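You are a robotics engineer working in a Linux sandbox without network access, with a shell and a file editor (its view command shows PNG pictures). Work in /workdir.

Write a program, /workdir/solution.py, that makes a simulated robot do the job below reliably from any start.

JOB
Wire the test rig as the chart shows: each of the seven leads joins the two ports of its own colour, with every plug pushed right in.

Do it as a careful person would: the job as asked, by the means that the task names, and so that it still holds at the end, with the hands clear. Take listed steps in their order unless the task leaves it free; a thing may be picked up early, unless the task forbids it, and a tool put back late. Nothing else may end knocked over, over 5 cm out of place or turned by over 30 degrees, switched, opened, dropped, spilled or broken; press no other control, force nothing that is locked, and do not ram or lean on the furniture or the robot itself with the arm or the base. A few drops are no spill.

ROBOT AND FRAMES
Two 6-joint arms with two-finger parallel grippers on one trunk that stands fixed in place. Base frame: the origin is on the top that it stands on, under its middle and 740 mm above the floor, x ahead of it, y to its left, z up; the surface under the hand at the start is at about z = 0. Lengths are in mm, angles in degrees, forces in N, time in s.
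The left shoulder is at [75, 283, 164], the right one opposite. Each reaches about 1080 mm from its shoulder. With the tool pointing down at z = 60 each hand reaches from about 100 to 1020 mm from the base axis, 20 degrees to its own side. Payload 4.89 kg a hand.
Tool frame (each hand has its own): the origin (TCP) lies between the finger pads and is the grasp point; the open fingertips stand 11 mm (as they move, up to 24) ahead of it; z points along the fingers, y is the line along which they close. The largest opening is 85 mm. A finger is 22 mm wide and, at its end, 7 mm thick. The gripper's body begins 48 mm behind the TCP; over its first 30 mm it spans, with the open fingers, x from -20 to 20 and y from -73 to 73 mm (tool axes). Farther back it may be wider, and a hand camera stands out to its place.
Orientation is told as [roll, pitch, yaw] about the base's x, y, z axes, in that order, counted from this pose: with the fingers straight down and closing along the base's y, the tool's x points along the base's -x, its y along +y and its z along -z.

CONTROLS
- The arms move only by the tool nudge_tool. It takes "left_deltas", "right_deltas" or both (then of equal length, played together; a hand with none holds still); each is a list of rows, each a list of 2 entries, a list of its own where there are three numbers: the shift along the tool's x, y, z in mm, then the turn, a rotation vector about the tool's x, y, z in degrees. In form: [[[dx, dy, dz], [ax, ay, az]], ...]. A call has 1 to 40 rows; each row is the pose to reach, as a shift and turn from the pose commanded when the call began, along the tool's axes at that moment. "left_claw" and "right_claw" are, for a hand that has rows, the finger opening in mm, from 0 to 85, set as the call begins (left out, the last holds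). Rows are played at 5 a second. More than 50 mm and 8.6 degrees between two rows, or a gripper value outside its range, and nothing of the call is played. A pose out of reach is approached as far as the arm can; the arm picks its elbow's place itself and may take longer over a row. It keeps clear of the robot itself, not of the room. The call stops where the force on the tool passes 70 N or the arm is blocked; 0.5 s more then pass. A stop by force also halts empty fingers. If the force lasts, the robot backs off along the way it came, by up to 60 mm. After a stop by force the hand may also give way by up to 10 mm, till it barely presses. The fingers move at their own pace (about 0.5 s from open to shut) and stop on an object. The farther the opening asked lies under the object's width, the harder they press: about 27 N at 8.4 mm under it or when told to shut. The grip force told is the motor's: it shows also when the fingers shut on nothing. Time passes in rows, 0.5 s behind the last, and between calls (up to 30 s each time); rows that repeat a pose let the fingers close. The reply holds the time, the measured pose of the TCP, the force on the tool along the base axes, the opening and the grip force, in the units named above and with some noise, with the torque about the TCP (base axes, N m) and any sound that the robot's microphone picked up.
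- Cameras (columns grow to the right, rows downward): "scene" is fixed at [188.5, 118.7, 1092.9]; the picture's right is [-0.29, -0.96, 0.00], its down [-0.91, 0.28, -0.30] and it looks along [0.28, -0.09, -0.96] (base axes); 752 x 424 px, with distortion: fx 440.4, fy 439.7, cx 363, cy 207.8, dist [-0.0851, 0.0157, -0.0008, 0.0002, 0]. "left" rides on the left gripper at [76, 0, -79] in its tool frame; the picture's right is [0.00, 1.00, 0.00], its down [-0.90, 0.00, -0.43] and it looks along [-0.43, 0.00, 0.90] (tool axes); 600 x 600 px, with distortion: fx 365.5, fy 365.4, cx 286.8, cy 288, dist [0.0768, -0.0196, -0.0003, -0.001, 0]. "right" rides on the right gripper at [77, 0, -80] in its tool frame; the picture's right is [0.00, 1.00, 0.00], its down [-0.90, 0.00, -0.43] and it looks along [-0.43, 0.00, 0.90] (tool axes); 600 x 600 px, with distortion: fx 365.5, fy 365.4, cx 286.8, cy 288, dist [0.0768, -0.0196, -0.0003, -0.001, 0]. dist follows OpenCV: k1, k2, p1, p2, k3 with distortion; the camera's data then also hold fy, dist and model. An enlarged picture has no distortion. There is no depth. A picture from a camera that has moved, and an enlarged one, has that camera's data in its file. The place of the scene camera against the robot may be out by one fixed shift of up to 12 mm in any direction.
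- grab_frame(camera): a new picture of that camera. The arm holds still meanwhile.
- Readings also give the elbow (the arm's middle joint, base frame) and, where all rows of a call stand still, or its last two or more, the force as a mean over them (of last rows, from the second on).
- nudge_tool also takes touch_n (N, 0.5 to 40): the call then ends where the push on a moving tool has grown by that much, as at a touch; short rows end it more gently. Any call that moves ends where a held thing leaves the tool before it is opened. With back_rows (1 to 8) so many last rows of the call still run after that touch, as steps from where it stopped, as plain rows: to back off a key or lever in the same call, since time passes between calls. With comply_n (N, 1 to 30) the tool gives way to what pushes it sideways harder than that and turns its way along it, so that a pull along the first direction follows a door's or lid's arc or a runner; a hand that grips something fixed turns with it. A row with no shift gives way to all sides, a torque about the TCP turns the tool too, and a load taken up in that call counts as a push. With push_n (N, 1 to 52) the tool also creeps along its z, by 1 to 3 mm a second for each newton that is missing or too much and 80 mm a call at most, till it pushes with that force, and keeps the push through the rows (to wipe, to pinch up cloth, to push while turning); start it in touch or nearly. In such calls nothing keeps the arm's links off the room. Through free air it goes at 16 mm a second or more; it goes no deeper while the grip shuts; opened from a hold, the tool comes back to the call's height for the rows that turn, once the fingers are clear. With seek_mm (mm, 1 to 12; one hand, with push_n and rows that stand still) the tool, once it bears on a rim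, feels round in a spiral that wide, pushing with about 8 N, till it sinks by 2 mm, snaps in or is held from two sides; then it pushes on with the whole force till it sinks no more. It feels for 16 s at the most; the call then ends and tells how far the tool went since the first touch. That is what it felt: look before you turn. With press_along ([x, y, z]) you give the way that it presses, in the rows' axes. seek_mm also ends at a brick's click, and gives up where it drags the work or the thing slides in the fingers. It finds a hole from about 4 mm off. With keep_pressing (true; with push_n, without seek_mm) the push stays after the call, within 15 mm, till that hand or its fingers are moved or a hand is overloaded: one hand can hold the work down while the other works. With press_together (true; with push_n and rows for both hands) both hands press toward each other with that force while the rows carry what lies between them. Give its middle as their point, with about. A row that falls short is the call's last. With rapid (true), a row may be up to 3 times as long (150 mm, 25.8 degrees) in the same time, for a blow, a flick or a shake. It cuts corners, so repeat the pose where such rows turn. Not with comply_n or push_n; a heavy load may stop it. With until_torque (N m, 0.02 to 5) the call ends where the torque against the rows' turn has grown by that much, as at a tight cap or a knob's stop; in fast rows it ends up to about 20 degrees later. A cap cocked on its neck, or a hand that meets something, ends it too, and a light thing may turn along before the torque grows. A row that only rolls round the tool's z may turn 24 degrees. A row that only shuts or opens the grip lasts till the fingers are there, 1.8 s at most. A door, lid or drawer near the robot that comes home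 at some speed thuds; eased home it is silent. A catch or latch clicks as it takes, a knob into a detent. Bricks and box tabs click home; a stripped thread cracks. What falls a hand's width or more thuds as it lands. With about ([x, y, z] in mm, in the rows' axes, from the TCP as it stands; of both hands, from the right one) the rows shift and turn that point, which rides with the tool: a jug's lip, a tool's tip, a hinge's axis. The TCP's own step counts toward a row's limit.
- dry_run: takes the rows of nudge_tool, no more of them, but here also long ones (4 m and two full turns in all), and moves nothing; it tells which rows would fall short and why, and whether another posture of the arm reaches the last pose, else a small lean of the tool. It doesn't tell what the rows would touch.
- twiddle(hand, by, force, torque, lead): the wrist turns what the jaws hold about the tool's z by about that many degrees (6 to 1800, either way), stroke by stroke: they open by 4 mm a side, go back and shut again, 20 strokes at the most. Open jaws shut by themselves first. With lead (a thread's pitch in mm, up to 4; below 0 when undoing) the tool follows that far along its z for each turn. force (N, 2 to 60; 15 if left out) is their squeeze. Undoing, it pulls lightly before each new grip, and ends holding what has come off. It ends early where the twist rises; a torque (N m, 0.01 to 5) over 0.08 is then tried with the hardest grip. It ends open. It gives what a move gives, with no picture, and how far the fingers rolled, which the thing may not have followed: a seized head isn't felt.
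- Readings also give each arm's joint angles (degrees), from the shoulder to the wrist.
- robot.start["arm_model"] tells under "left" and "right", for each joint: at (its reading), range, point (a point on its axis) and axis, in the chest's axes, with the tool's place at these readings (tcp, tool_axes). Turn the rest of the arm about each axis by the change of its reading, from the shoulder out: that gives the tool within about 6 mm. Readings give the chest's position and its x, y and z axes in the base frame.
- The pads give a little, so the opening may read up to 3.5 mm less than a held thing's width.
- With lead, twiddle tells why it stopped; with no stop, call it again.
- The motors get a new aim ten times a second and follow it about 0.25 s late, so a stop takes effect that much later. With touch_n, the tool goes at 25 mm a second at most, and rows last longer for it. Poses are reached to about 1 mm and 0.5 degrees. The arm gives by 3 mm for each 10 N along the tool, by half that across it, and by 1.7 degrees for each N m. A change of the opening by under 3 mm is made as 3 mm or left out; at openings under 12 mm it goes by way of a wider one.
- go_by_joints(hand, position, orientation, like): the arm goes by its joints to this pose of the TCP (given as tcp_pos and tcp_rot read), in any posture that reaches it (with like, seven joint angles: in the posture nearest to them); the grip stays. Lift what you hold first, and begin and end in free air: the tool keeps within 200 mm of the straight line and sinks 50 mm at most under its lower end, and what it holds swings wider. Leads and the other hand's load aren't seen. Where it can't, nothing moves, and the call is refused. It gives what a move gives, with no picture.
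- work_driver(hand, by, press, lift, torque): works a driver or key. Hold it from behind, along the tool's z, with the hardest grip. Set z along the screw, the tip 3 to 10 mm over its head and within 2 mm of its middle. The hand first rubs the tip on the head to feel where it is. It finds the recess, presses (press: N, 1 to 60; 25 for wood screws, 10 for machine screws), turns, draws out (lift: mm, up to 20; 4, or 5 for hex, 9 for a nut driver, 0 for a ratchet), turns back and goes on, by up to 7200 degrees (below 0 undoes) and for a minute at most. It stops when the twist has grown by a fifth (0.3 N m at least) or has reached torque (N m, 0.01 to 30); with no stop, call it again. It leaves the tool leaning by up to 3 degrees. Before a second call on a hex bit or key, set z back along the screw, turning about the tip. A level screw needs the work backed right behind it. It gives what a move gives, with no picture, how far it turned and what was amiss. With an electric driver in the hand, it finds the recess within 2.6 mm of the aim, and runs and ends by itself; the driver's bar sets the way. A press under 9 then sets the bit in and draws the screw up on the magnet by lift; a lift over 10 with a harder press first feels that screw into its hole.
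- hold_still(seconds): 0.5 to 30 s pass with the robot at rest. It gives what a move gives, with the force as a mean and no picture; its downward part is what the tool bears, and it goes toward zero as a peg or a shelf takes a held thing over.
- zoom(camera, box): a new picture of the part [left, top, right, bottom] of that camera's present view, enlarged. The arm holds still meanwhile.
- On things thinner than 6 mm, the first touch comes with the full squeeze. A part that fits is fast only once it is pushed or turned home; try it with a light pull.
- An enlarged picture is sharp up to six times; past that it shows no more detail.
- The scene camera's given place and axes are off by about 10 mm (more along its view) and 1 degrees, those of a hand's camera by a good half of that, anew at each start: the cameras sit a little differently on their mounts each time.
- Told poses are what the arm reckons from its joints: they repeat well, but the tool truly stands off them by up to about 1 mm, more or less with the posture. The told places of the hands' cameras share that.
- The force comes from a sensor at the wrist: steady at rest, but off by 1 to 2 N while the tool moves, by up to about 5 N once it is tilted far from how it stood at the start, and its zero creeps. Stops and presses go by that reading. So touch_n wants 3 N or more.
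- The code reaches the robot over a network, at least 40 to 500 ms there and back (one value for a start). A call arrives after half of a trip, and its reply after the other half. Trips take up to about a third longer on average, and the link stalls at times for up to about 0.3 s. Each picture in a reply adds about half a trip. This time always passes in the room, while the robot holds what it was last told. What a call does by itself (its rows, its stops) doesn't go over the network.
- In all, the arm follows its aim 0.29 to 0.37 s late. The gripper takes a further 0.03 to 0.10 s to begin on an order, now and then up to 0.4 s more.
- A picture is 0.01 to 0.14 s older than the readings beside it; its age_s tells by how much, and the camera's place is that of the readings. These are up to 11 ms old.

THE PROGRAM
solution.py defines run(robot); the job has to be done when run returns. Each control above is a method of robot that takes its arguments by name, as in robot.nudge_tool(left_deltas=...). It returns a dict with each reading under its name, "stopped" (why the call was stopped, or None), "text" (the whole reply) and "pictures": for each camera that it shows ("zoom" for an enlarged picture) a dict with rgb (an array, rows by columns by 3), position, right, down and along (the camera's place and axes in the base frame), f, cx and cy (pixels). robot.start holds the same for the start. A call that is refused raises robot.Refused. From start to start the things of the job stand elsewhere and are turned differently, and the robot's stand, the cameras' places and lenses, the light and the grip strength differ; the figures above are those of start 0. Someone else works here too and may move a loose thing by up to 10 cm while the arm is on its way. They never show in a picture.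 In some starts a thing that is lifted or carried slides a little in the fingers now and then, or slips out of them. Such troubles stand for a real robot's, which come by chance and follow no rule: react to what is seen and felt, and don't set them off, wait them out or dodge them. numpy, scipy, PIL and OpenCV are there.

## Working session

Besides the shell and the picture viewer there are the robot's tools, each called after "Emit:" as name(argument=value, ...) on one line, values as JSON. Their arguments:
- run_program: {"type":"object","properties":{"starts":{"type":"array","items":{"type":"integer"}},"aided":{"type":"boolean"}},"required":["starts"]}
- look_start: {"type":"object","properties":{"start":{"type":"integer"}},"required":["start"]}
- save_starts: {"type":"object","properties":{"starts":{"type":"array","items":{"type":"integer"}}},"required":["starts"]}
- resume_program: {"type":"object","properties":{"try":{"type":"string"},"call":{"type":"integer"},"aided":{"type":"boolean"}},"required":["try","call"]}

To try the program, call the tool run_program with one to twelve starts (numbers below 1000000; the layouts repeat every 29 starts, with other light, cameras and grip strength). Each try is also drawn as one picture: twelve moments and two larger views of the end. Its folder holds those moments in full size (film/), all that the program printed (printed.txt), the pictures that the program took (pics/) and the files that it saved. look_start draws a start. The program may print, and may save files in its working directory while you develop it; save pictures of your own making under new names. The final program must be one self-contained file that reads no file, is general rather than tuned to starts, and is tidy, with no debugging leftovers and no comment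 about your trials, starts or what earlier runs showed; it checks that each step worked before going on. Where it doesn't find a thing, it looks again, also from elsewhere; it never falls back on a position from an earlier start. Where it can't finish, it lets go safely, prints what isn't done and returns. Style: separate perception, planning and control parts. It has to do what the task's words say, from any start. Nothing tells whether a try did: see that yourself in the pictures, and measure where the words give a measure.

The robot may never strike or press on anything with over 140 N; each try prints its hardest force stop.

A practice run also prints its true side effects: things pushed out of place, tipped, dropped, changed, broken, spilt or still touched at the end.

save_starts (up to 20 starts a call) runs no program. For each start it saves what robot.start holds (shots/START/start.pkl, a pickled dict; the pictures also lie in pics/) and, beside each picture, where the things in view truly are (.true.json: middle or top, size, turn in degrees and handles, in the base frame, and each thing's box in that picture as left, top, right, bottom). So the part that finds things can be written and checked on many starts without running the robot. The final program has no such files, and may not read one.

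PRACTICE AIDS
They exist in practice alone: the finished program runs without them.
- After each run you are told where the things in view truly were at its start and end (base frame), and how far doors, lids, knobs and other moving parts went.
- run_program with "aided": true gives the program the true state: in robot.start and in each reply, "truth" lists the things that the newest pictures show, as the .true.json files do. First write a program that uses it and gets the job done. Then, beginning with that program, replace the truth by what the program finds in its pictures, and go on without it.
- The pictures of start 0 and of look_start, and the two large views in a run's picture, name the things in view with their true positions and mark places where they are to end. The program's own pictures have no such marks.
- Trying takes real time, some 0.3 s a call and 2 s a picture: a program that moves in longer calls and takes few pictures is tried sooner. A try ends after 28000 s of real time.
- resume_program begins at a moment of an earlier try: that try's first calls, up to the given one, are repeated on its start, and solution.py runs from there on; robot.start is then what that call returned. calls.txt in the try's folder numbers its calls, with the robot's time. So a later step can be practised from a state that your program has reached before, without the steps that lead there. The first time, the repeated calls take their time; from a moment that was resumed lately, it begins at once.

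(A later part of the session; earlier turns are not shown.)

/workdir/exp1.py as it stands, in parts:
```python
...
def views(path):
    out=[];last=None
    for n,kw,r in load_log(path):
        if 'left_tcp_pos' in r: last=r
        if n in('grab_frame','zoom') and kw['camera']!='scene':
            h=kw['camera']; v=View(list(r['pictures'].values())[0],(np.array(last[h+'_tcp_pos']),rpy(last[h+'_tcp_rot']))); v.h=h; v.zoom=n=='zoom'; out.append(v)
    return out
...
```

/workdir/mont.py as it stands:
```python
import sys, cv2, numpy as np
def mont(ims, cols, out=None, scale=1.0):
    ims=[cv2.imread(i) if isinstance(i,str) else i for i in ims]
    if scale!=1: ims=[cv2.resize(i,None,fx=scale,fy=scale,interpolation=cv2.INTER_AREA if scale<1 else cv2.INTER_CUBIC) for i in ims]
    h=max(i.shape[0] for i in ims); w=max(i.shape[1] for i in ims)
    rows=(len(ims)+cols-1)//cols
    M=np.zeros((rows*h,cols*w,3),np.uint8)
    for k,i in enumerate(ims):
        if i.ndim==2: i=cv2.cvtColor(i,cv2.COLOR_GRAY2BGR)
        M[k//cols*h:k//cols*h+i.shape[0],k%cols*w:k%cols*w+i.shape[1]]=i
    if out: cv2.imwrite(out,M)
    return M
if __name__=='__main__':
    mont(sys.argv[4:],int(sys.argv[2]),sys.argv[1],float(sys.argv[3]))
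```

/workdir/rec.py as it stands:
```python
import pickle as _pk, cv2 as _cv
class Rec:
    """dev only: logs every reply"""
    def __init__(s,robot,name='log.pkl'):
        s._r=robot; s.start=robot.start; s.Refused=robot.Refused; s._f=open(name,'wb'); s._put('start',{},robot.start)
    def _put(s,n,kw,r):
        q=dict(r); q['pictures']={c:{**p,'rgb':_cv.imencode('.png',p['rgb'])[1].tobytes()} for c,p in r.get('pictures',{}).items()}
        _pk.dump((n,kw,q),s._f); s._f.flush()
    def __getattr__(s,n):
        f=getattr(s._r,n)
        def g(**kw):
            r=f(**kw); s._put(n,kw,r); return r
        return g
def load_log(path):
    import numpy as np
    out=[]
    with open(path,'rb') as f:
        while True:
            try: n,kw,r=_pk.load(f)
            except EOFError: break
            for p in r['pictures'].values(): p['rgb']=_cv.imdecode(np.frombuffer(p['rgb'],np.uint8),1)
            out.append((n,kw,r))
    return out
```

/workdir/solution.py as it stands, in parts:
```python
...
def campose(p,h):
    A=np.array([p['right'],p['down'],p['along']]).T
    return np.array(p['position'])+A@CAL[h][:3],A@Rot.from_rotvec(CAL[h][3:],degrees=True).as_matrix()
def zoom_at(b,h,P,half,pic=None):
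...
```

Emit:
run_program(starts=[0])

```text
start 0: the program ran to its end; ended at 65 s after 262 calls; force stops 0; side effects: none; picture: runs/009_start0/film.png
truly, at the start (base frame, mm): purple rig lead middle [346.0, 410.0, 2.0]; purple rig plug middle [463.0, 443.0, 5.0], turned -90.0 degrees; purple rig plug middle [462.0, 377.0, 5.0], turned -90.0 degrees; black rig lead middle [342.0, 260.0, 3.0]; black rig plug middle [458.0, 296.0, 5.0], turned -88.0 degrees; black rig plug middle [460.0, 230.0, 5.0], turned -88.0 degrees; yellow rig lead middle [275.0, 161.0, 3.0]; yellow rig plug middle [397.0, 160.0, 6.0], turned -106.0 degrees; yellow rig plug middle [378.0, 96.0, 6.0], turned -106.0 degrees; white rig lead middle [336.0, 21.0, 3.0]; white rig plug middle [458.0, 26.0, 6.0], turned -103.0 degrees; white rig plug middle [442.0, -39.0, 6.0], turned -103.0 degrees; red rig lead middle [229.0, -114.0, 3.0]; red rig plug middle [339.0, -61.0, 6.0], turned -80.0 degrees; red rig plug middle [350.0, -126.0, 6.0], turned -80.0 degrees; blue rig lead middle [262.0, -222.0, 4.0]
truly, at the end (base frame, mm): purple rig lead middle [346.0, 410.0, 2.0]; purple rig plug middle [463.0, 443.0, 5.0], turned -90.0 degrees; purple rig plug middle [462.0, 377.0, 5.0], turned -90.0 degrees; black rig lead middle [342.0, 260.0, 3.0]; black rig plug middle [458.0, 296.0, 5.0], turned -88.0 degrees; black rig plug middle [460.0, 230.0, 5.0], turned -88.0 degrees; yellow rig lead middle [275.0, 161.0, 3.0]; yellow rig plug middle [397.0, 160.0, 6.0], turned -106.0 degrees; yellow rig plug middle [378.0, 96.0, 6.0], turned -106.0 degrees; white rig lead middle [336.0, 21.0, 3.0]; white rig plug middle [458.0, 26.0, 6.0], turned -103.0 degrees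; white rig plug middle [442.0, -39.0, 6.0], turned -103.0 degrees; red rig lead middle [229.0, -114.0, 3.0]; red rig plug middle [339.0, -61.0, 6.0], turned -80.0 degrees; red rig plug middle [350.0, -126.0, 6.0], turned -80.0 degrees; blue rig lead middle [262.0, -222.0, 4.0]
     -     -     -     -     -
200 0 0  180b  230b  260b  210b     -     -     -     -     -     -
200 -10 0     -  190b  210b  200b     -     -     -     -     -     -
58.9 right [404.1, -487.5, 244.7] [0.3, -0.4, 0.6] F [0.4, -0.6, 0.0] M [0.08, 0.06, 0.01] w 20.1 0.1 stopped in row 6 (right hand): the arm was blocked (forearm on something outside); the commanded pose is now the measured one [] 1.6s
300 15 left hand would fall short: row 14, 15, 16, 17, 18, 19, 20, 21, 22, 23, 24, 25, 26, 27, 28, 29, 30 (row 14: the arm would meet the other arm; short by 11.0 mm and 0.0 degrees; no clear posture reaches the last pose from here)
300 0 left hand would fall short: row 14, 15, 16, 17, 18, 19, 20, 21, 22, 23, 24, 25, 26, 27, 28, 29, 30 (row 14: the arm would meet the other arm; short by 10.0 mm and 0.0 degrees; no clear posture reaches the last pose from here)
61.4 right [397.2, -486.0, 249.2] [0.3, -0.4, 0.6] F [0.1, -0.4, 0.1] M [0.04, 0.01, 0.0] w 20.1 0.1 stopped in row 3 (right hand): the arm was blocked (forearm on something outside); the commanded pose is now the measured one [] 1.2s
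400 15 left hand would fall short: row 24, 25, 26, 27, 28, 29, 30 (row 24: the arm would meet the other arm; short by 5.0 mm and 0.0 degrees; no clear posture reaches the last pose from here)
400 0 left hand would fall short: row 21, 22, 23, 24, 25, 26, 27, 28, 29, 30 (row 21: the arm would meet the other arm; short by 15.0 mm and 0.0 degrees; no clear posture reaches the last pose from here)
63.9 right [389.5, -485.2, 254.0] [0.3, -0.4, 0.8] F [0.3, -0.6, -0.3] M [0.07, 0.06, 0.01] w 20.1 0.2 stopped in row 3 (right hand): the arm was blocked (forearm on something outside); the commanded pose is now the measured one [] 1.2s
480 15 left hand would fall short: row 21, 22, 23, 24, 25, 26, 27, 28, 29, 30 (row 21: the arm would meet the other arm; short by 10.0 mm and 0.0 degrees; no clear posture reaches the last pose from here)
480 0 left hand would fall short: row 22, 23, 24, 25, 26, 27, 28, 29, 30 (row 22: joint 3 at its end (1 is at the shoulder); short by 20.0 mm and 0.0 degrees; no clear posture reaches the last pose from here)
left hand would fall short: row 18, 19, 20 (row 18: joint 6 at its end (1 is at the shoulder); short by 2.0 mm and 8.0 degrees; another posture of the arm reaches the last pose)
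left hand would fall short: row 20 (row 20: joint 6 at its end (1 is at the shoulder); short by 1.0 mm and 7.0 degrees; another posture of the arm reaches the last pose)
```

```bash
cd /workdir; cat runs/009_start0/printed.txt
```

```text
2.4 left [479.2, 300.0, 200.0] [0.0, 0.2, -0.1] F [-0.1, 0.1, 0.3] M [-0.02, -0.02, 0.02] w 20.1 0.0 None [] 1.6s
2.4 right [479.7, -419.9, 199.5] [0.2, 0.0, 0.0] F [0.2, -0.1, 0.3] M [0.0, 0.03, 0.0] w 20.1 0.0 None [] 1.6s
26 15 -45  280b  330b  350b  360b  350b  320b  270b     -     -     -
26 15 0  350b  370b  380b  370b  350b  310b  220b     -     -     -
26 15 45  350b  360b  360b  340b  300b  230b     -     -     -     -
26 10 -45  280b  320b  340b  340b  320b  290b  230b     -     -     -
26 10 0  320b  350b  350b  350b  320b  280b  190b     -     -     -
26 10 45  330b  340b  340b  320b  290b  230b     -     -     -     -
26 5 -45  280b  310b  320b  320b  300b  260b  190b     -     -     -
26 5 0  300b  320b  330b  320b  300b  260b     -     -     -     -
26 5 45  300b  320b  320b  310b  280b  230b     -     -     -     -
26 0 -45  270b  300b  300b  300b  270b  230b     -     -     -     -
26 0 0  270b  300b  300b  300b  270b  230b     -     -     -     -
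26 0 45  270b  300b  300b  300b  270b  230b     -     -     -     -
26 -10 -45  260b  270b  270b  250b  210b     -     -     -     -     -
26 -10 0  230b  250b  250b  240b  220b     -     -     -     -     -
26 -10 45  210b  250b  270b  260b  250b  210b     -     -     -     -
100 15 0  270b  290b  310b  310b  280b  210b     -     -     -     -
100 10 0  250b  270b  290b  290b  260b  190b     -     -     -     -
100 5 0  240b  260b  270b  270b  250b  180b     -     -     -     -
100 0 0  220b  240b  250b  260b  240b     -     -     -     -     -
100 -10 0  180b  220b  220b  230b  210b     -     -     -     -     -
200 15 0  230b  300b  320b  250b  180b     -     -     -     -     -
200 10 0  220b  280b  300b  230b  180b     -     -     -     -     -
200 5 0  200b  250b  280b  220b     -     -     -     -     -     -
200 0 0  180b  230b  260b  210b     -     -     -     -     -     -
200 -10 0     -  190b  210b  200b     -     -     -     -     -     -
58.9 right [404.1, -487.5, 244.7] [0.3, -0.4, 0.6] F [0.4, -0.6, 0.0] M [0.08, 0.06, 0.01] w 20.1 0.1 stopped in row 6 (right hand): the arm was blocked (forearm on something outside); the commanded pose is now the measured one [] 1.6s
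300 15 left hand would fall short: row 14, 15, 16, 17, 18, 19, 20, 21, 22, 23, 24, 25, 26, 27, 28, 29, 30 (row 14: the arm would meet the other arm; short by 11.0 mm and 0.0 degrees; no clear posture reaches the last pose from here)
300 0 left hand would fall short: row 14, 15, 16, 17, 18, 19, 20, 21, 22, 23, 24, 25, 26, 27, 28, 29, 30 (row 14: the arm would meet the other arm; short by 10.0 mm and 0.0 degrees; no clear posture reaches the last pose from here)
61.4 right [397.2, -486.0, 249.2] [0.3, -0.4, 0.6] F [0.1, -0.4, 0.1] M [0.04, 0.01, 0.0] w 20.1 0.1 stopped in row 3 (right hand): the arm was blocked (forearm on something outside); the commanded pose is now the measured one [] 1.2s
400 15 left hand would fall short: row 24, 25, 26, 27, 28, 29, 30 (row 24: the arm would meet the other arm; short by 5.0 mm and 0.0 degrees; no clear posture reaches the last pose from here)
400 0 left hand would fall short: row 21, 22, 23, 24, 25, 26, 27, 28, 29, 30 (row 21: the arm would meet the other arm; short by 15.0 mm and 0.0 degrees; no clear posture reaches the last pose from here)
63.9 right [389.5, -485.2, 254.0] [0.3, -0.4, 0.8] F [0.3, -0.6, -0.3] M [0.07, 0.06, 0.01] w 20.1 0.2 stopped in row 3 (right hand): the arm was blocked (forearm on something outside); the commanded pose is now the measured one [] 1.2s
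480 15 left hand would fall short: row 21, 22, 23, 24, 25, 26, 27, 28, 29, 30 (row 21: the arm would meet the other arm; short by 10.0 mm and 0.0 degrees; no clear posture reaches the last pose from here)
480 0 left hand would fall short: row 22, 23, 24, 25, 26, 27, 28, 29, 30 (row 22: joint 3 at its end (1 is at the shoulder); short by 20.0 mm and 0.0 degrees; no clear posture reaches the last pose from here)
left hand would fall short: row 18, 19, 20 (row 18: joint 6 at its end (1 is at the shoulder); short by 2.0 mm and 8.0 degrees; another posture of the arm reaches the last pose)
left hand would fall short: row 20 (row 20: joint 6 at its end (1 is at the shoulder); short by 1.0 mm and 7.0 degrees; another posture of the arm reaches the last pose)
```

```bash
cd /workdir; ls runs/009_start0/film; python3 mont.py v/a.png 2 1.2 runs/009_start0/film/11* shots/8/pics/000_scene.png shots/7/pics/000_scene.png shots/17/pics/000_scene.png shots/23/pics/000_scene.png shots/24/pics/000_scene.png
```

```text
00_0s.png
01_5s.png
02_10s.png
03_21s.png
04_26s.png
05_31s.png
06_36s.png
07_41s.png
08_46s.png
09_59s.png
10_64s.png
11_65s.png
```

View /workdir/v/a.png

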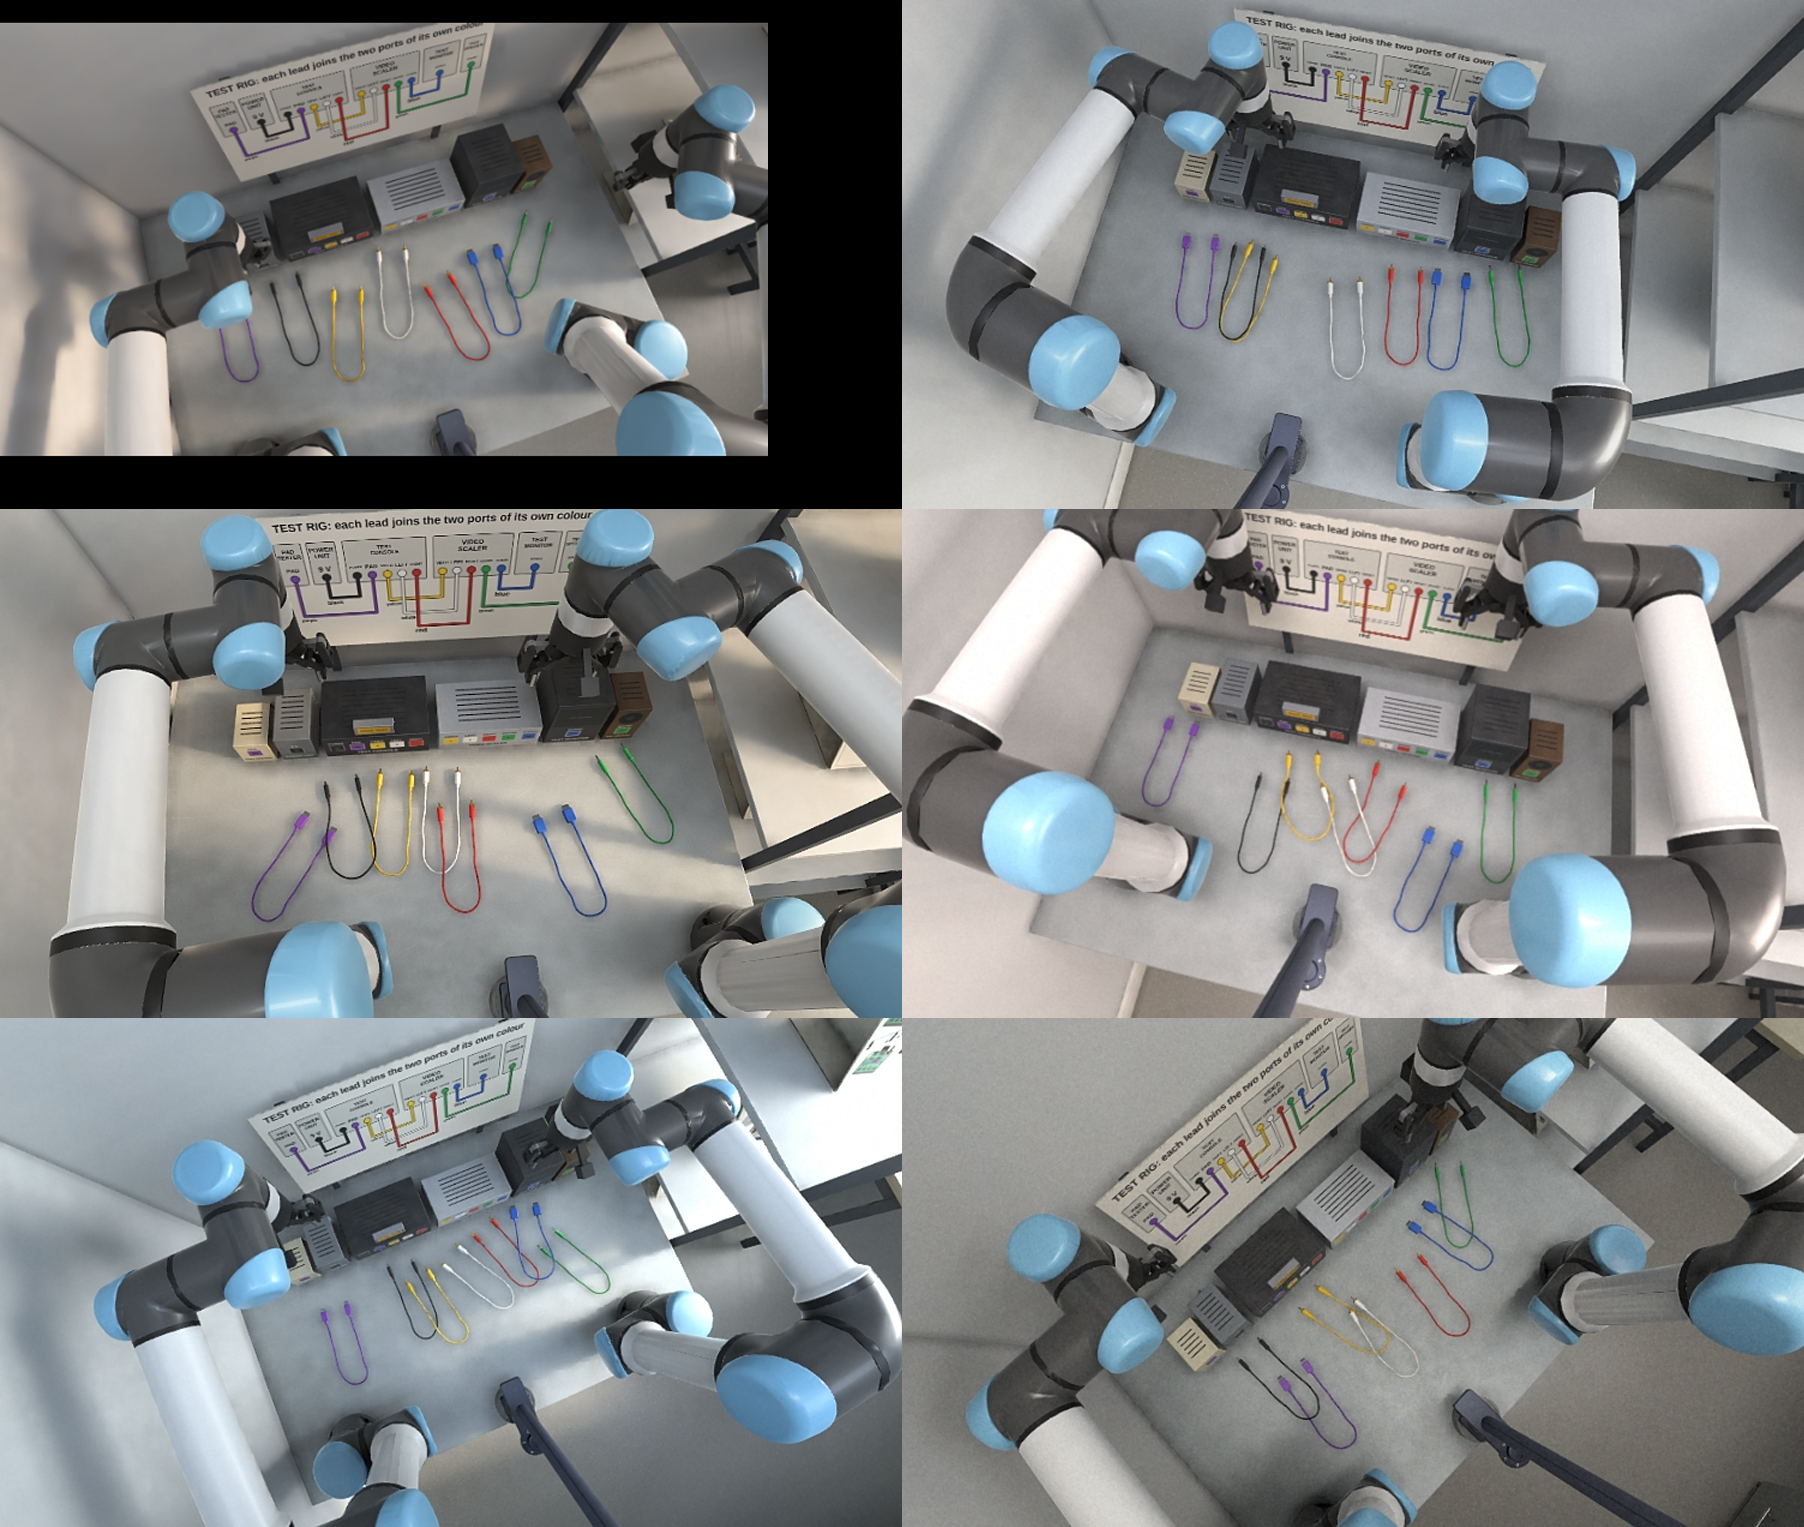

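View /workdir/runs/009_start0/film.png

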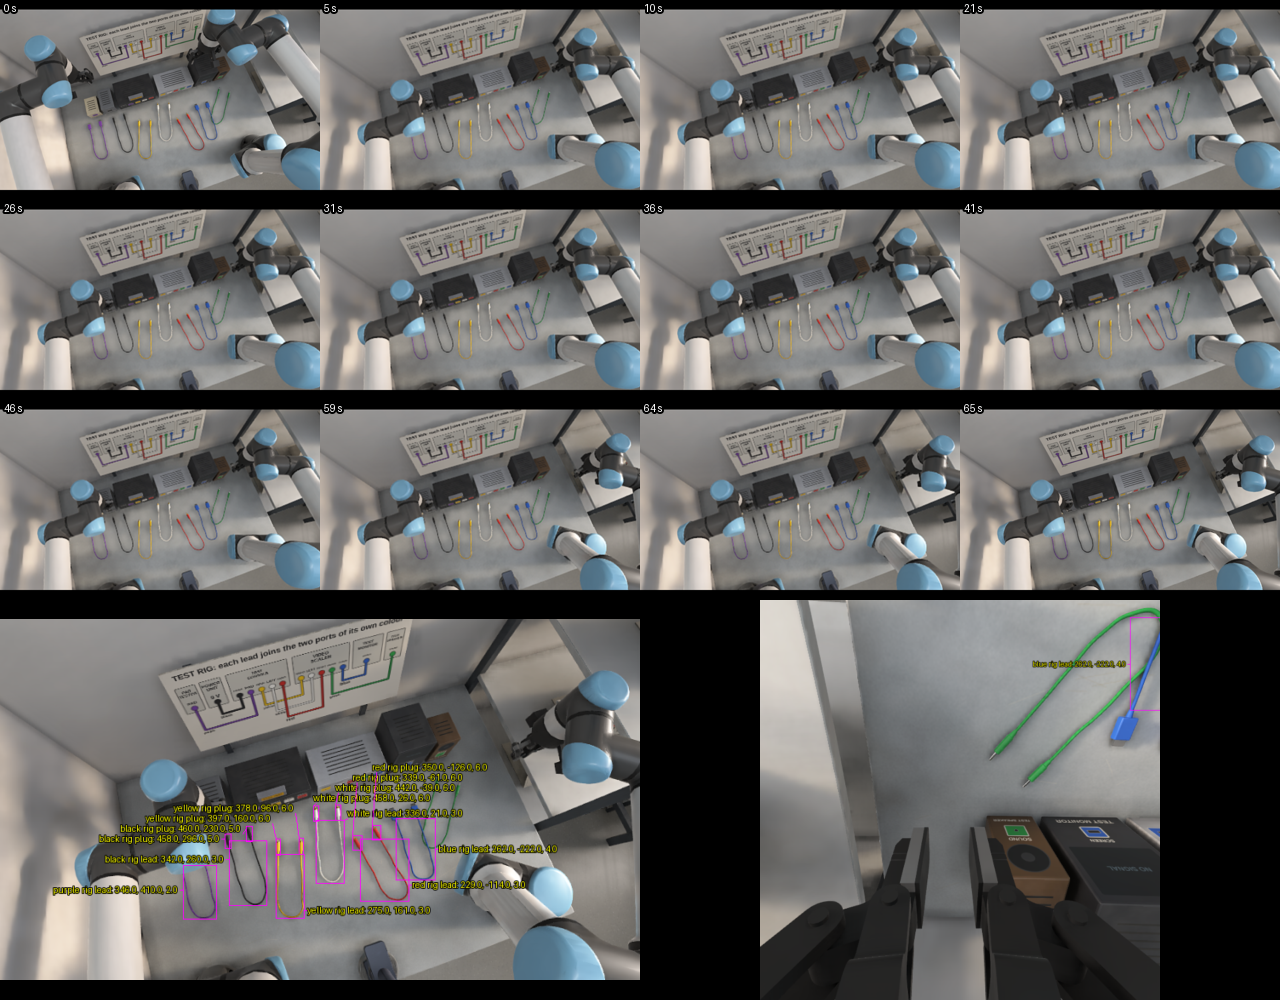

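```bash
cd /workdir; mkdir -p src; cat > src/10_base.py <<'E'
"""Wire the test rig: push both plugs of each lead into the two ports of its colour.

Lengths are in mm, angles in degrees and forces in N; places are in the base frame.
"""
from dataclasses import dataclass, field

import cv2
import numpy as np
from scipy import ndimage
from scipy.optimize import least_squares
from scipy.spatial.transform import Rotation


# =============================================================================
# The parts, the hand, and geometry
# =============================================================================

@dataclass(frozen=True)
class Kind:
    """A kind of plug: a boot, a body and a pin, one behind the other."""
    width: float
    height: float
    pin_width: float
    pin_height: float
    pin_length: float
    collar: float = 0.0             # length of the metal ring that ends the body
    tilts: tuple = (12, 8)          # leans of the hand that keep it off the devices

    @property
    def flat(self):
        return self.width > self.height


PHONO = Kind(11.5, 11.5, 3.2, 3.2, 9.7, collar=4.0)
KINDS = {
    "purple": Kind(16.0, 9.0, 12.0, 4.5, 9.0),
    "black": Kind(10.0, 10.0, 5.5, 5.5, 9.0),
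    "yellow": PHONO,
    "white": PHONO,
    "red": PHONO,
    "blue": Kind(20.0, 10.0, 14.0, 4.5, 9.0, tilts=(17, 15)),
    "green": Kind(9.0, 9.0, 3.5, 3.5, 14.0),
}
BODY, BOOT, CORD = 28.0, 9.0, 4.0   # body length, boot length, cord thickness
BOOT_WIDTHS = (5.2, 7.6)            # at the cord and at the body
PATCH = (28.0, 24.0)                # the coloured patch round a port
HUES = {"red": 5, "yellow": 50, "green": 130, "blue": 220, "purple": 275}

SERVES = {"left": ("purple", "black", "yellow", "white"), "right": ("red", "blue", "green")}
OUTWARD = {"left": 1.0, "right": -1.0}
FINGER_TIP = 24.0                   # ahead of the TCP, at small openings
FINGER_HALF = 11.0                  # half a finger's width
FINGER_THICK = 7.0
LENS = np.array([77.0, 0.0, -80.0])           # the hand camera, in the tool frame
LENS_AXIS = np.array([-0.43, 0.0, 0.903])

UP = np.array([0.0, 0.0, 1.0])


def from_rpy(rpy):
    """The tool's axes for a reading of roll, pitch and yaw."""
    return Rotation.from_euler("xyz", rpy, degrees=True).as_matrix() @ np.diag([-1.0, 1.0, -1.0])


def attitude(tilt=0.0, yaw=0.0, roll=0.0):
    """Tool axes with the fingers pointing down and, by tilt, ahead along yaw."""
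    return from_rpy([roll, -tilt, yaw])


def turn(rotvec):
    return Rotation.from_rotvec(rotvec, degrees=True).as_matrix()


def turn_between(axes, other):
    """The rotation vector, in the first frame, that leads to the second."""
    return Rotation.from_matrix(axes.T @ other).as_rotvec(degrees=True)


def heading(yaw):
    yaw = np.radians(yaw)
    return np.stack([np.cos(yaw), np.sin(yaw), np.zeros_like(yaw)], -1)


def wrap(angle):
    return (angle + 180.0) % 360.0 - 180.0


def ramp(value, low, high):
    return np.clip((value - low) / (high - low), 0.0, 1.0)


E
cat > src/20_view.py <<'E'
# =============================================================================
# Perception: cameras and ports
# =============================================================================

class View:
    """A picture with the pose of its camera, corrected for how the camera sits on its mount."""

    def __init__(self, picture, mount):
        self.rgb = picture["rgb"]
        self.told_place = np.array(picture["position"], float)
        told = np.array([picture["right"], picture["down"], picture["along"]], float).T
        self.told_axes = Rotation.from_matrix(told).as_matrix()
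        self.focal = np.array([picture["f"], picture.get("fy", picture["f"])], float)
        self.centre = np.array([picture["cx"], picture["cy"]], float) - 0.5
        self.dist = picture.get("dist", np.zeros(5))
        self.remount(mount)

    def remount(self, mount):
        self.place = self.told_place + self.told_axes @ mount[:3]
        self.axes = self.told_axes @ turn(mount[3:])

    def project(self, points):
        local = (np.asarray(points, float) - self.place) @ self.axes
        depth = np.maximum(local[..., 2], 1.0)
        x, y = local[..., 0] / depth, local[..., 1] / depth
        k1, k2, p1, p2, k3 = self.dist
        r2 = np.minimum(x * x + y * y, 2.0)
        gain = 1 + r2 * (k1 + r2 * (k2 + r2 * k3))
        bent = np.stack([x * gain + 2 * p1 * x * y + p2 * (r2 + 2 * x * x),
                         y * gain + 2 * p2 * x * y + p1 * (r2 + 2 * y * y)], -1)
        return bent * self.focal + self.centre

    def sample(self, grid):
        """The colours at a two-dimensional grid of points, and which of them are in the picture."""
        pixels = self.project(grid).astype(np.float32)
        inside = np.all((pixels >= 1) & (pixels <= np.array(self.rgb.shape[1::-1]) - 2), -1)
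        colours = cv2.remap(self.rgb, pixels, None, cv2.INTER_LINEAR, borderMode=cv2.BORDER_REPLICATE)
        return colours.astype(np.float32), inside


def plane_grid(origin, down, across, rows, columns):
    """Points of a plane: rows are offsets along down, columns offsets along across."""
    return (np.asarray(origin, float) + np.multiply.outer(rows, down)[:, None]
            + np.multiply.outer(columns, across)[None, :])


def steps(half, step):
    count = int(round(half / step))
    return np.arange(-count, count + 1) * step


def peak_offset(before, at, after):
    """Where a parabola through three neighbouring values has its top, in steps from the middle."""
    return float(np.clip(0.5 * (before - after) / min(before - 2 * at + after, -1e-9), -1, 1))


def hue_and_saturation(rgb):
    hsv = cv2.cvtColor(np.asarray(rgb, np.float32).reshape(-1, 1, 3), cv2.COLOR_RGB2HSV)
    return hsv[:, 0, 0].reshape(rgb.shape[:-1]), hsv[:, 0, 1].reshape(rgb.shape[:-1])


def framed_holes(view, face_x):
    """Points of the upright plane at face_x that look like a rectangle with a hole in its middle."""
    step = 0.5
    grid = plane_grid([face_x, view.place[1], 45.0], UP, heading(90.0), steps(80, step), steps(300, step))
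    image, inside = view.sample(grid)
    image = np.sqrt(cv2.GaussianBlur(image, (0, 0), 1.0))
    inside = cv2.erode(inside.astype(np.uint8), np.ones((7, 7))) > 0
    upright = np.linalg.norm(cv2.Sobel(image, -1, 1, 0), axis=2) * inside
    level = np.linalg.norm(cv2.Sobel(image, -1, 0, 1), axis=2) * inside
    hole = 2 * cv2.blur(np.hypot(upright, level), (17, 17))
    side_edges = cv2.dilate(np.maximum(upright - level, 0), np.ones((1, 5)))
    top_edges = cv2.dilate(np.maximum(level - upright, 0), np.ones((5, 1)))
    best = np.zeros(hole.shape, np.float32)
    for scale in 1.08 ** np.arange(-3, 4):
        a, b = (int(round(scale * size / 2 / step)) for size in PATCH)
        sides = cv2.erode(side_edges, np.ones((int(1.3 * b) | 1, 1)))
        tops = cv2.erode(top_edges, np.ones((1, int(1.3 * a) | 1)))
        score = np.min([np.roll(sides, a, 1), np.roll(sides, -a, 1),
                        np.roll(tops, b, 0), np.roll(tops, -b, 0), hole], 0)
        best = np.maximum(best, cv2.GaussianBlur(score, (0, 0), 1.5))
    return grid[(best == ndimage.maximum_filter(best, 49)) & (best > 1.0)]


def symmetry_centre(view, point):
    """The centre of the point-symmetric pattern near a point of the panel, and how symmetric it is."""
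    step = 0.2
    point = np.array(point, float)
    for reach in (15, 4, 4):
        image, inside = view.sample(plane_grid(point, UP, heading(90.0), steps(14.5, step), steps(17, step)))
        image = cv2.GaussianBlur(image, (0, 0), 1) - cv2.GaussianBlur(image, (0, 0), 8)
        turned = np.ascontiguousarray(image[::-1, ::-1][reach:-reach, reach:-reach])
        match = cv2.matchTemplate(image, turned, cv2.TM_CCOEFF_NORMED)
        row, column = np.add(np.unravel_index(match[1:-1, 1:-1].argmax(), (2 * reach - 1,) * 2), 1)
        point[1] += (column - reach + peak_offset(*match[row, column - 1:column + 2])) * step / 2
        point[2] += (row - reach + peak_offset(*match[row - 1:row + 2, column])) * step / 2
    return point, match.max() * inside.all()


def patch_colour(view, point):
    """The name of the colour above and below a port's hole."""
    rows = np.array([-8.0, -7.0, -6.0, 6.0, 7.0, 8.0])
    colours, _ = view.sample(plane_grid(point, UP, heading(90.0), rows, steps(9, 1.0)))
    table = np.median(view.rgb[:len(view.rgb) // 3].reshape(-1, 3), 0) + 1.0
    colour = np.median(colours.reshape(-1, 3), 0) / table
    hue, saturation = hue_and_saturation(colour)
    if saturation > 0.35:
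        return min(HUES, key=lambda name: abs(wrap(hue - HUES[name])))
    return "white" if colour.mean() > 0.6 else "black"


@dataclass(eq=False)
class Port:
    colour: str
    place: np.ndarray
    sightings: list = field(default_factory=list)       # pairs of a view and a pixel


class PortMap:
    """The ports as one hand's camera sees them, solved together with that camera's mount."""

    def __init__(self, face_x):
        self.face_x = face_x
        self.mount = np.zeros(6)
        self.views = []
        self.ports = []

    def add(self, view):
        self.views.append(view)
        for guess in framed_holes(view, self.face_x):
            point, symmetry = symmetry_centre(view, guess)
            if symmetry < 0.8:
                continue
            colour = patch_colour(view, point)
            known = [p for p in self.ports if p.colour == colour and abs(p.place[1] - point[1]) < 45]
            if not known:
                known = [Port(colour, point)]
                self.ports += known
            known[0].sightings.append((view, view.project(point)))
        if self.ports:
            self.solve()

    def solve(self):
        seen = {view: [] for view in self.views}
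        for index, port in enumerate(self.ports):
            for view, pixel in port.sightings:
                seen[view].append((index, *pixel))
        seen = {view: np.array(rows) for view, rows in seen.items() if rows}

        def errors(unknowns):
            mount, places = unknowns[:6], unknowns[6:].reshape(-1, 3)
            parts = [mount / [8, 8, 12, 1, 1, 1], (places[:, 0] - places[:, 0].mean()) / 20,
                     [(places[:, 0].mean() - self.face_x) / 200]]
            for view, rows in seen.items():
                view.remount(mount)
                parts.append((view.project(places[rows[:, 0].astype(int)]) - rows[:, 1:]).ravel() / 0.4)
            return np.concatenate(parts)

        start = np.concatenate([self.mount] + [port.place for port in self.ports])
        result = least_squares(errors, start, loss="soft_l1", f_scale=2.0, x_scale="jac", max_nfev=60)
        self.mount = result.x[:6]
        for port, place in zip(self.ports, result.x[6:].reshape(-1, 3)):
            port.place = place
        self.face_x = float(np.median([port.place[0] for port in self.ports]))
        self.error = float(np.sqrt(np.mean(result.fun[7 + len(self.ports):] ** 2))) * 0.4

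    def of_colour(self, colour):
        """The two ports of a colour that were seen most often, the left one first."""
        ports = sorted((p for p in self.ports if p.colour == colour), key=lambda p: -len(p.sightings))
        return sorted(ports[:2], key=lambda p: -p.place[1])

    def lacks(self, colours):
        return [colour for colour in colours if len(self.of_colour(colour)) < 2]

    def yaw(self):
        """The direction in which the plugs go in."""
        places = np.array([port.place for port in self.ports if len(port.sightings) > 1])
        return float(-np.degrees(np.arctan(np.polyfit(places[:, 1], places[:, 0], 1)[0])))


E
cat > src/60_control.py <<'E'
# =============================================================================
# Control: the hands
# =============================================================================

class Setback(Exception):
    """A step didn't work; the job goes on from a new look."""


class Hand:
    """One arm with its gripper and camera. It keeps track of the pose that was last commanded."""

    def __init__(self, robot, side):
        self.robot, self.side = robot, side
        self.reply = robot.start
        self.aim, self.aim_axes = self.pose()
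        self.map = PortMap(face_x=self.aim[0])
        self.sounds = []

    def pose(self):
        return np.array(self.reply[self.side + "_tcp_pos"], float), from_rpy(self.reply[self.side + "_tcp_rot"])

    @property
    def force(self):
        return np.array(self.reply[self.side + "_contact_force"], float)

    @property
    def opening(self):
        return float(self.reply[self.side + "_gripper_width"])

    def path(self, poses, step):
        """Poses no more than a step apart, from the present aim through the given ones."""
        path = [(self.aim, self.aim_axes)]
        for place, axes in poses:
            start, start_axes = path[-1]
            shift, swing = np.asarray(place, float) - start, turn_between(start_axes, axes)
            count = int(np.ceil(max(np.linalg.norm(shift) / step, np.linalg.norm(swing) / 8.0, 1e-3)))
            path += [(start + shift * k / count, start_axes @ turn(swing * k / count)) for k in range(1, count + 1)]
        return path[1:]

    def rows(self, path):
        return [[(self.aim_axes.T @ (place - self.aim)).tolist(), turn_between(self.aim_axes, axes).tolist()]
                for place, axes in path]

    def reaches(self, *poses):
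        text = self.robot.dry_run(**{self.side + "_deltas": self.rows(poses)})["text"]
        return "fall short" not in text

    def move(self, *poses, step=40.0, opening=None, touch=None):
        """Go through the poses, or hold still. Tells whether the last pose was reached."""
        path = self.path(poses or [(self.aim, self.aim_axes)], step)
        options = {} if touch is None else {"touch_n": touch}
        if opening is not None:
            options[self.side + "_claw"] = float(opening)
        for first in range(0, len(path), 40):
            part = path[first:first + 40]
            reply = self.robot.nudge_tool(**{self.side + "_deltas": self.rows(part)}, **options)
            if not self.take_in(reply, part):
                return False
        return True

    def take_in(self, reply, path):
        """Bring the aim up to date after a call that played the path."""
        self.reply = reply
        self.sounds += [str(reply["heard"])] if "heard" in reply else []
        place, axes = self.pose()
        if reply["stopped"] and "row's line" in reply["stopped"]:
            fine = self.path(path, 0.1)
            self.aim, self.aim_axes = min(fine, key=lambda pose: np.linalg.norm(pose[0] - place))
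            return False
        if reply["stopped"] or self.side + " hand out of reach" in reply["text"]:
            self.aim, self.aim_axes = place, axes
            return False
        self.aim, self.aim_axes = path[-1]
        if np.linalg.norm(self.force) < 5.0:
            share = 1.0 if np.linalg.norm(place - self.aim) > 2.0 else 0.2
            self.aim = self.aim + share * (place - self.aim)
            self.aim_axes = self.aim_axes @ turn(share * turn_between(self.aim_axes, axes))
        return True

    def look(self):
        return View(self.robot.grab_frame(camera=self.side)["pictures"][self.side], self.map.mount)

    def look_closely(self, point, radius):
        """An enlarged picture of what lies within the radius of a point."""
        picture = self.robot.start["pictures"][self.side]
        place, axes = self.pose()
        start_place = np.array(self.robot.start[self.side + "_tcp_pos"], float)
        start_axes = from_rpy(self.robot.start[self.side + "_tcp_rot"])
        as_at_start = start_place + start_axes @ axes.T @ (point - place)
        view = View(picture, self.map.mount)
        size = view.rgb.shape[0]
        half = np.clip(radius * view.focal[0] / np.linalg.norm(as_at_start - view.place), size / 12, size / 2)
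        middle = np.clip(view.project(as_at_start), half, size - half)
        box = [int(v) for v in (*(middle - half), *(middle + half))]
        return View(self.robot.zoom(camera=self.side, box=box)["pictures"]["zoom"], self.map.mount)


def move_together(goals):
    """Move several hands at once, each to its own pose, with open fingers."""
    paths = {hand: hand.path([pose], 40.0) for hand, pose in goals.items()}
    length = max(len(path) for path in paths.values())
    options = {}
    for hand, path in paths.items():
        options[hand.side + "_deltas"] = hand.rows(path + path[-1:] * (length - len(path)))
        options[hand.side + "_claw"] = 85.0
    reply = next(iter(goals)).robot.nudge_tool(**options)
    return all([hand.take_in(reply, path) for hand, path in paths.items()])


E
cat > src/70_ports.py <<'E'
# =============================================================================
# The job
# =============================================================================

def camera_on(target, distance, axes):
    """The tool pose that puts the target in the middle of the hand's picture."""
    return target - axes @ (LENS + distance * LENS_AXIS), axes


def find_ports(hands):
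    """Sweep each hand's camera along the rig, from its own end inward, until it has seen its ports."""
    ends = {hand: hand.aim[1] + 60 * OUTWARD[hand.side] for hand in hands}
    axes = attitude(tilt=20)
    move_together({hand: (np.array([390.0, y, 220.0]), axes) for hand, y in ends.items()})
    for hand, end in ends.items():
        for x, z, offsets in ((390, 220, (0, -130, -260, -390)), (350, 200, (60, -70, -200, -330, -450))):
            for count, offset in enumerate(offsets):
                if count > 1 and not hand.map.lacks(SERVES[hand.side]):
                    break
                hand.move(([x, end + offset * OUTWARD[hand.side], z], axes))
                hand.map.add(hand.look())
            if not hand.map.lacks(SERVES[hand.side]):
                break
        hand.move(([390.0, end, 220.0], axes))


def calibrate(hands):
    """Look at the ports from many sides, which fixes both their places and the cameras' mounts."""
    spans = {}
    for hand in hands:
        places = [p.place for colour in SERVES[hand.side] for p in hand.map.of_colour(colour)]
        places.sort(key=lambda place: -place[1] * OUTWARD[hand.side])
        spans[hand] = places[0], places[-1]

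    def along(hand, share):
        outer, inner = spans[hand]
        return outer + share * (inner - outer)

    stances = ((0.25, 10, 0, 0, 280), (0.30, 25, 0, 20, 250), (0.30, 30, 25, 0, 250), (0.25, 42, 0, 0, 240),
               (0.40, 30, -25, 0, 250), (0.40, 25, 0, -20, 250))
    for share, tilt, yaw, roll, distance in stances:
        move_together({hand: camera_on(along(hand, share), distance,
                                       attitude(tilt, yaw * OUTWARD[hand.side], roll * OUTWARD[hand.side]))
                       for hand in hands})
        for hand in hands:
            hand.map.add(hand.look())
    close = lambda hand, share: (along(hand, share) + [-65.0, 0.0, 40.0], attitude(tilt=14))
    move_together({hand: close(hand, 0.0) for hand in hands})
    for hand in hands:
        for share in np.linspace(0.0, 1.0, 5):
            hand.move(close(hand, share))
            hand.map.add(hand.look())
        hand.move(close(hand, 0.0))


E
cat > src/90_run.py <<'E'
def run(robot):
    hands = [Hand(robot, side) for side in SERVES]
    find_ports(hands)
    np.set_printoptions(precision=2,suppress=True,linewidth=200)
    for hand in hands: print(hand.side,hand.map.lacks(SERVES[hand.side]),hand.map.face_x,len(hand.map.views))
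    calibrate(hands)
    for hand in hands:
        m=hand.map
        print(hand.side,m.mount,'err %.2f yaw %.2f'%(m.error,m.yaw()))
        for p in sorted(m.ports,key=lambda p:-p.place[1]): print('  ',p.colour,p.place,len(p.sightings))
    import pickle; pickle.dump({h.side:(h.map.mount,[(p.colour,p.place) for p in h.map.ports]) for h in hands},open('cal.pkl','wb'))
    fx=hands[0].map.face_x; mid=np.mean([p.place[1] for p in hands[0].map.of_colour('yellow')])-54
    for yl,yr in ((370,-100),(130,-330)):
        move_together({hands[0]:([fx-120,mid+yl,230],attitude(0)),hands[1]:([fx-120,mid+yr,230],attitude(0))})
        for h in hands: h.look()
E
cat > build.py <<'E'
import sys,glob
dev=sys.argv[1:] 
src=''.join(open(f).read() for f in sorted(glob.glob('src/*.py')))
open('core.py','w').write(src)
if dev:
    src+='\n'+open('rec.py').read()
    for d in dev:
        if d!='rec': src+='\n'+open(d).read()
    src+='\n_run=run\ndef run(robot):\n    _run(Rec(robot))\n'
open('solution.py','w').write(src)
E
python3 build.py rec; python3 -c "import solution"
```

```text
(no output)
```

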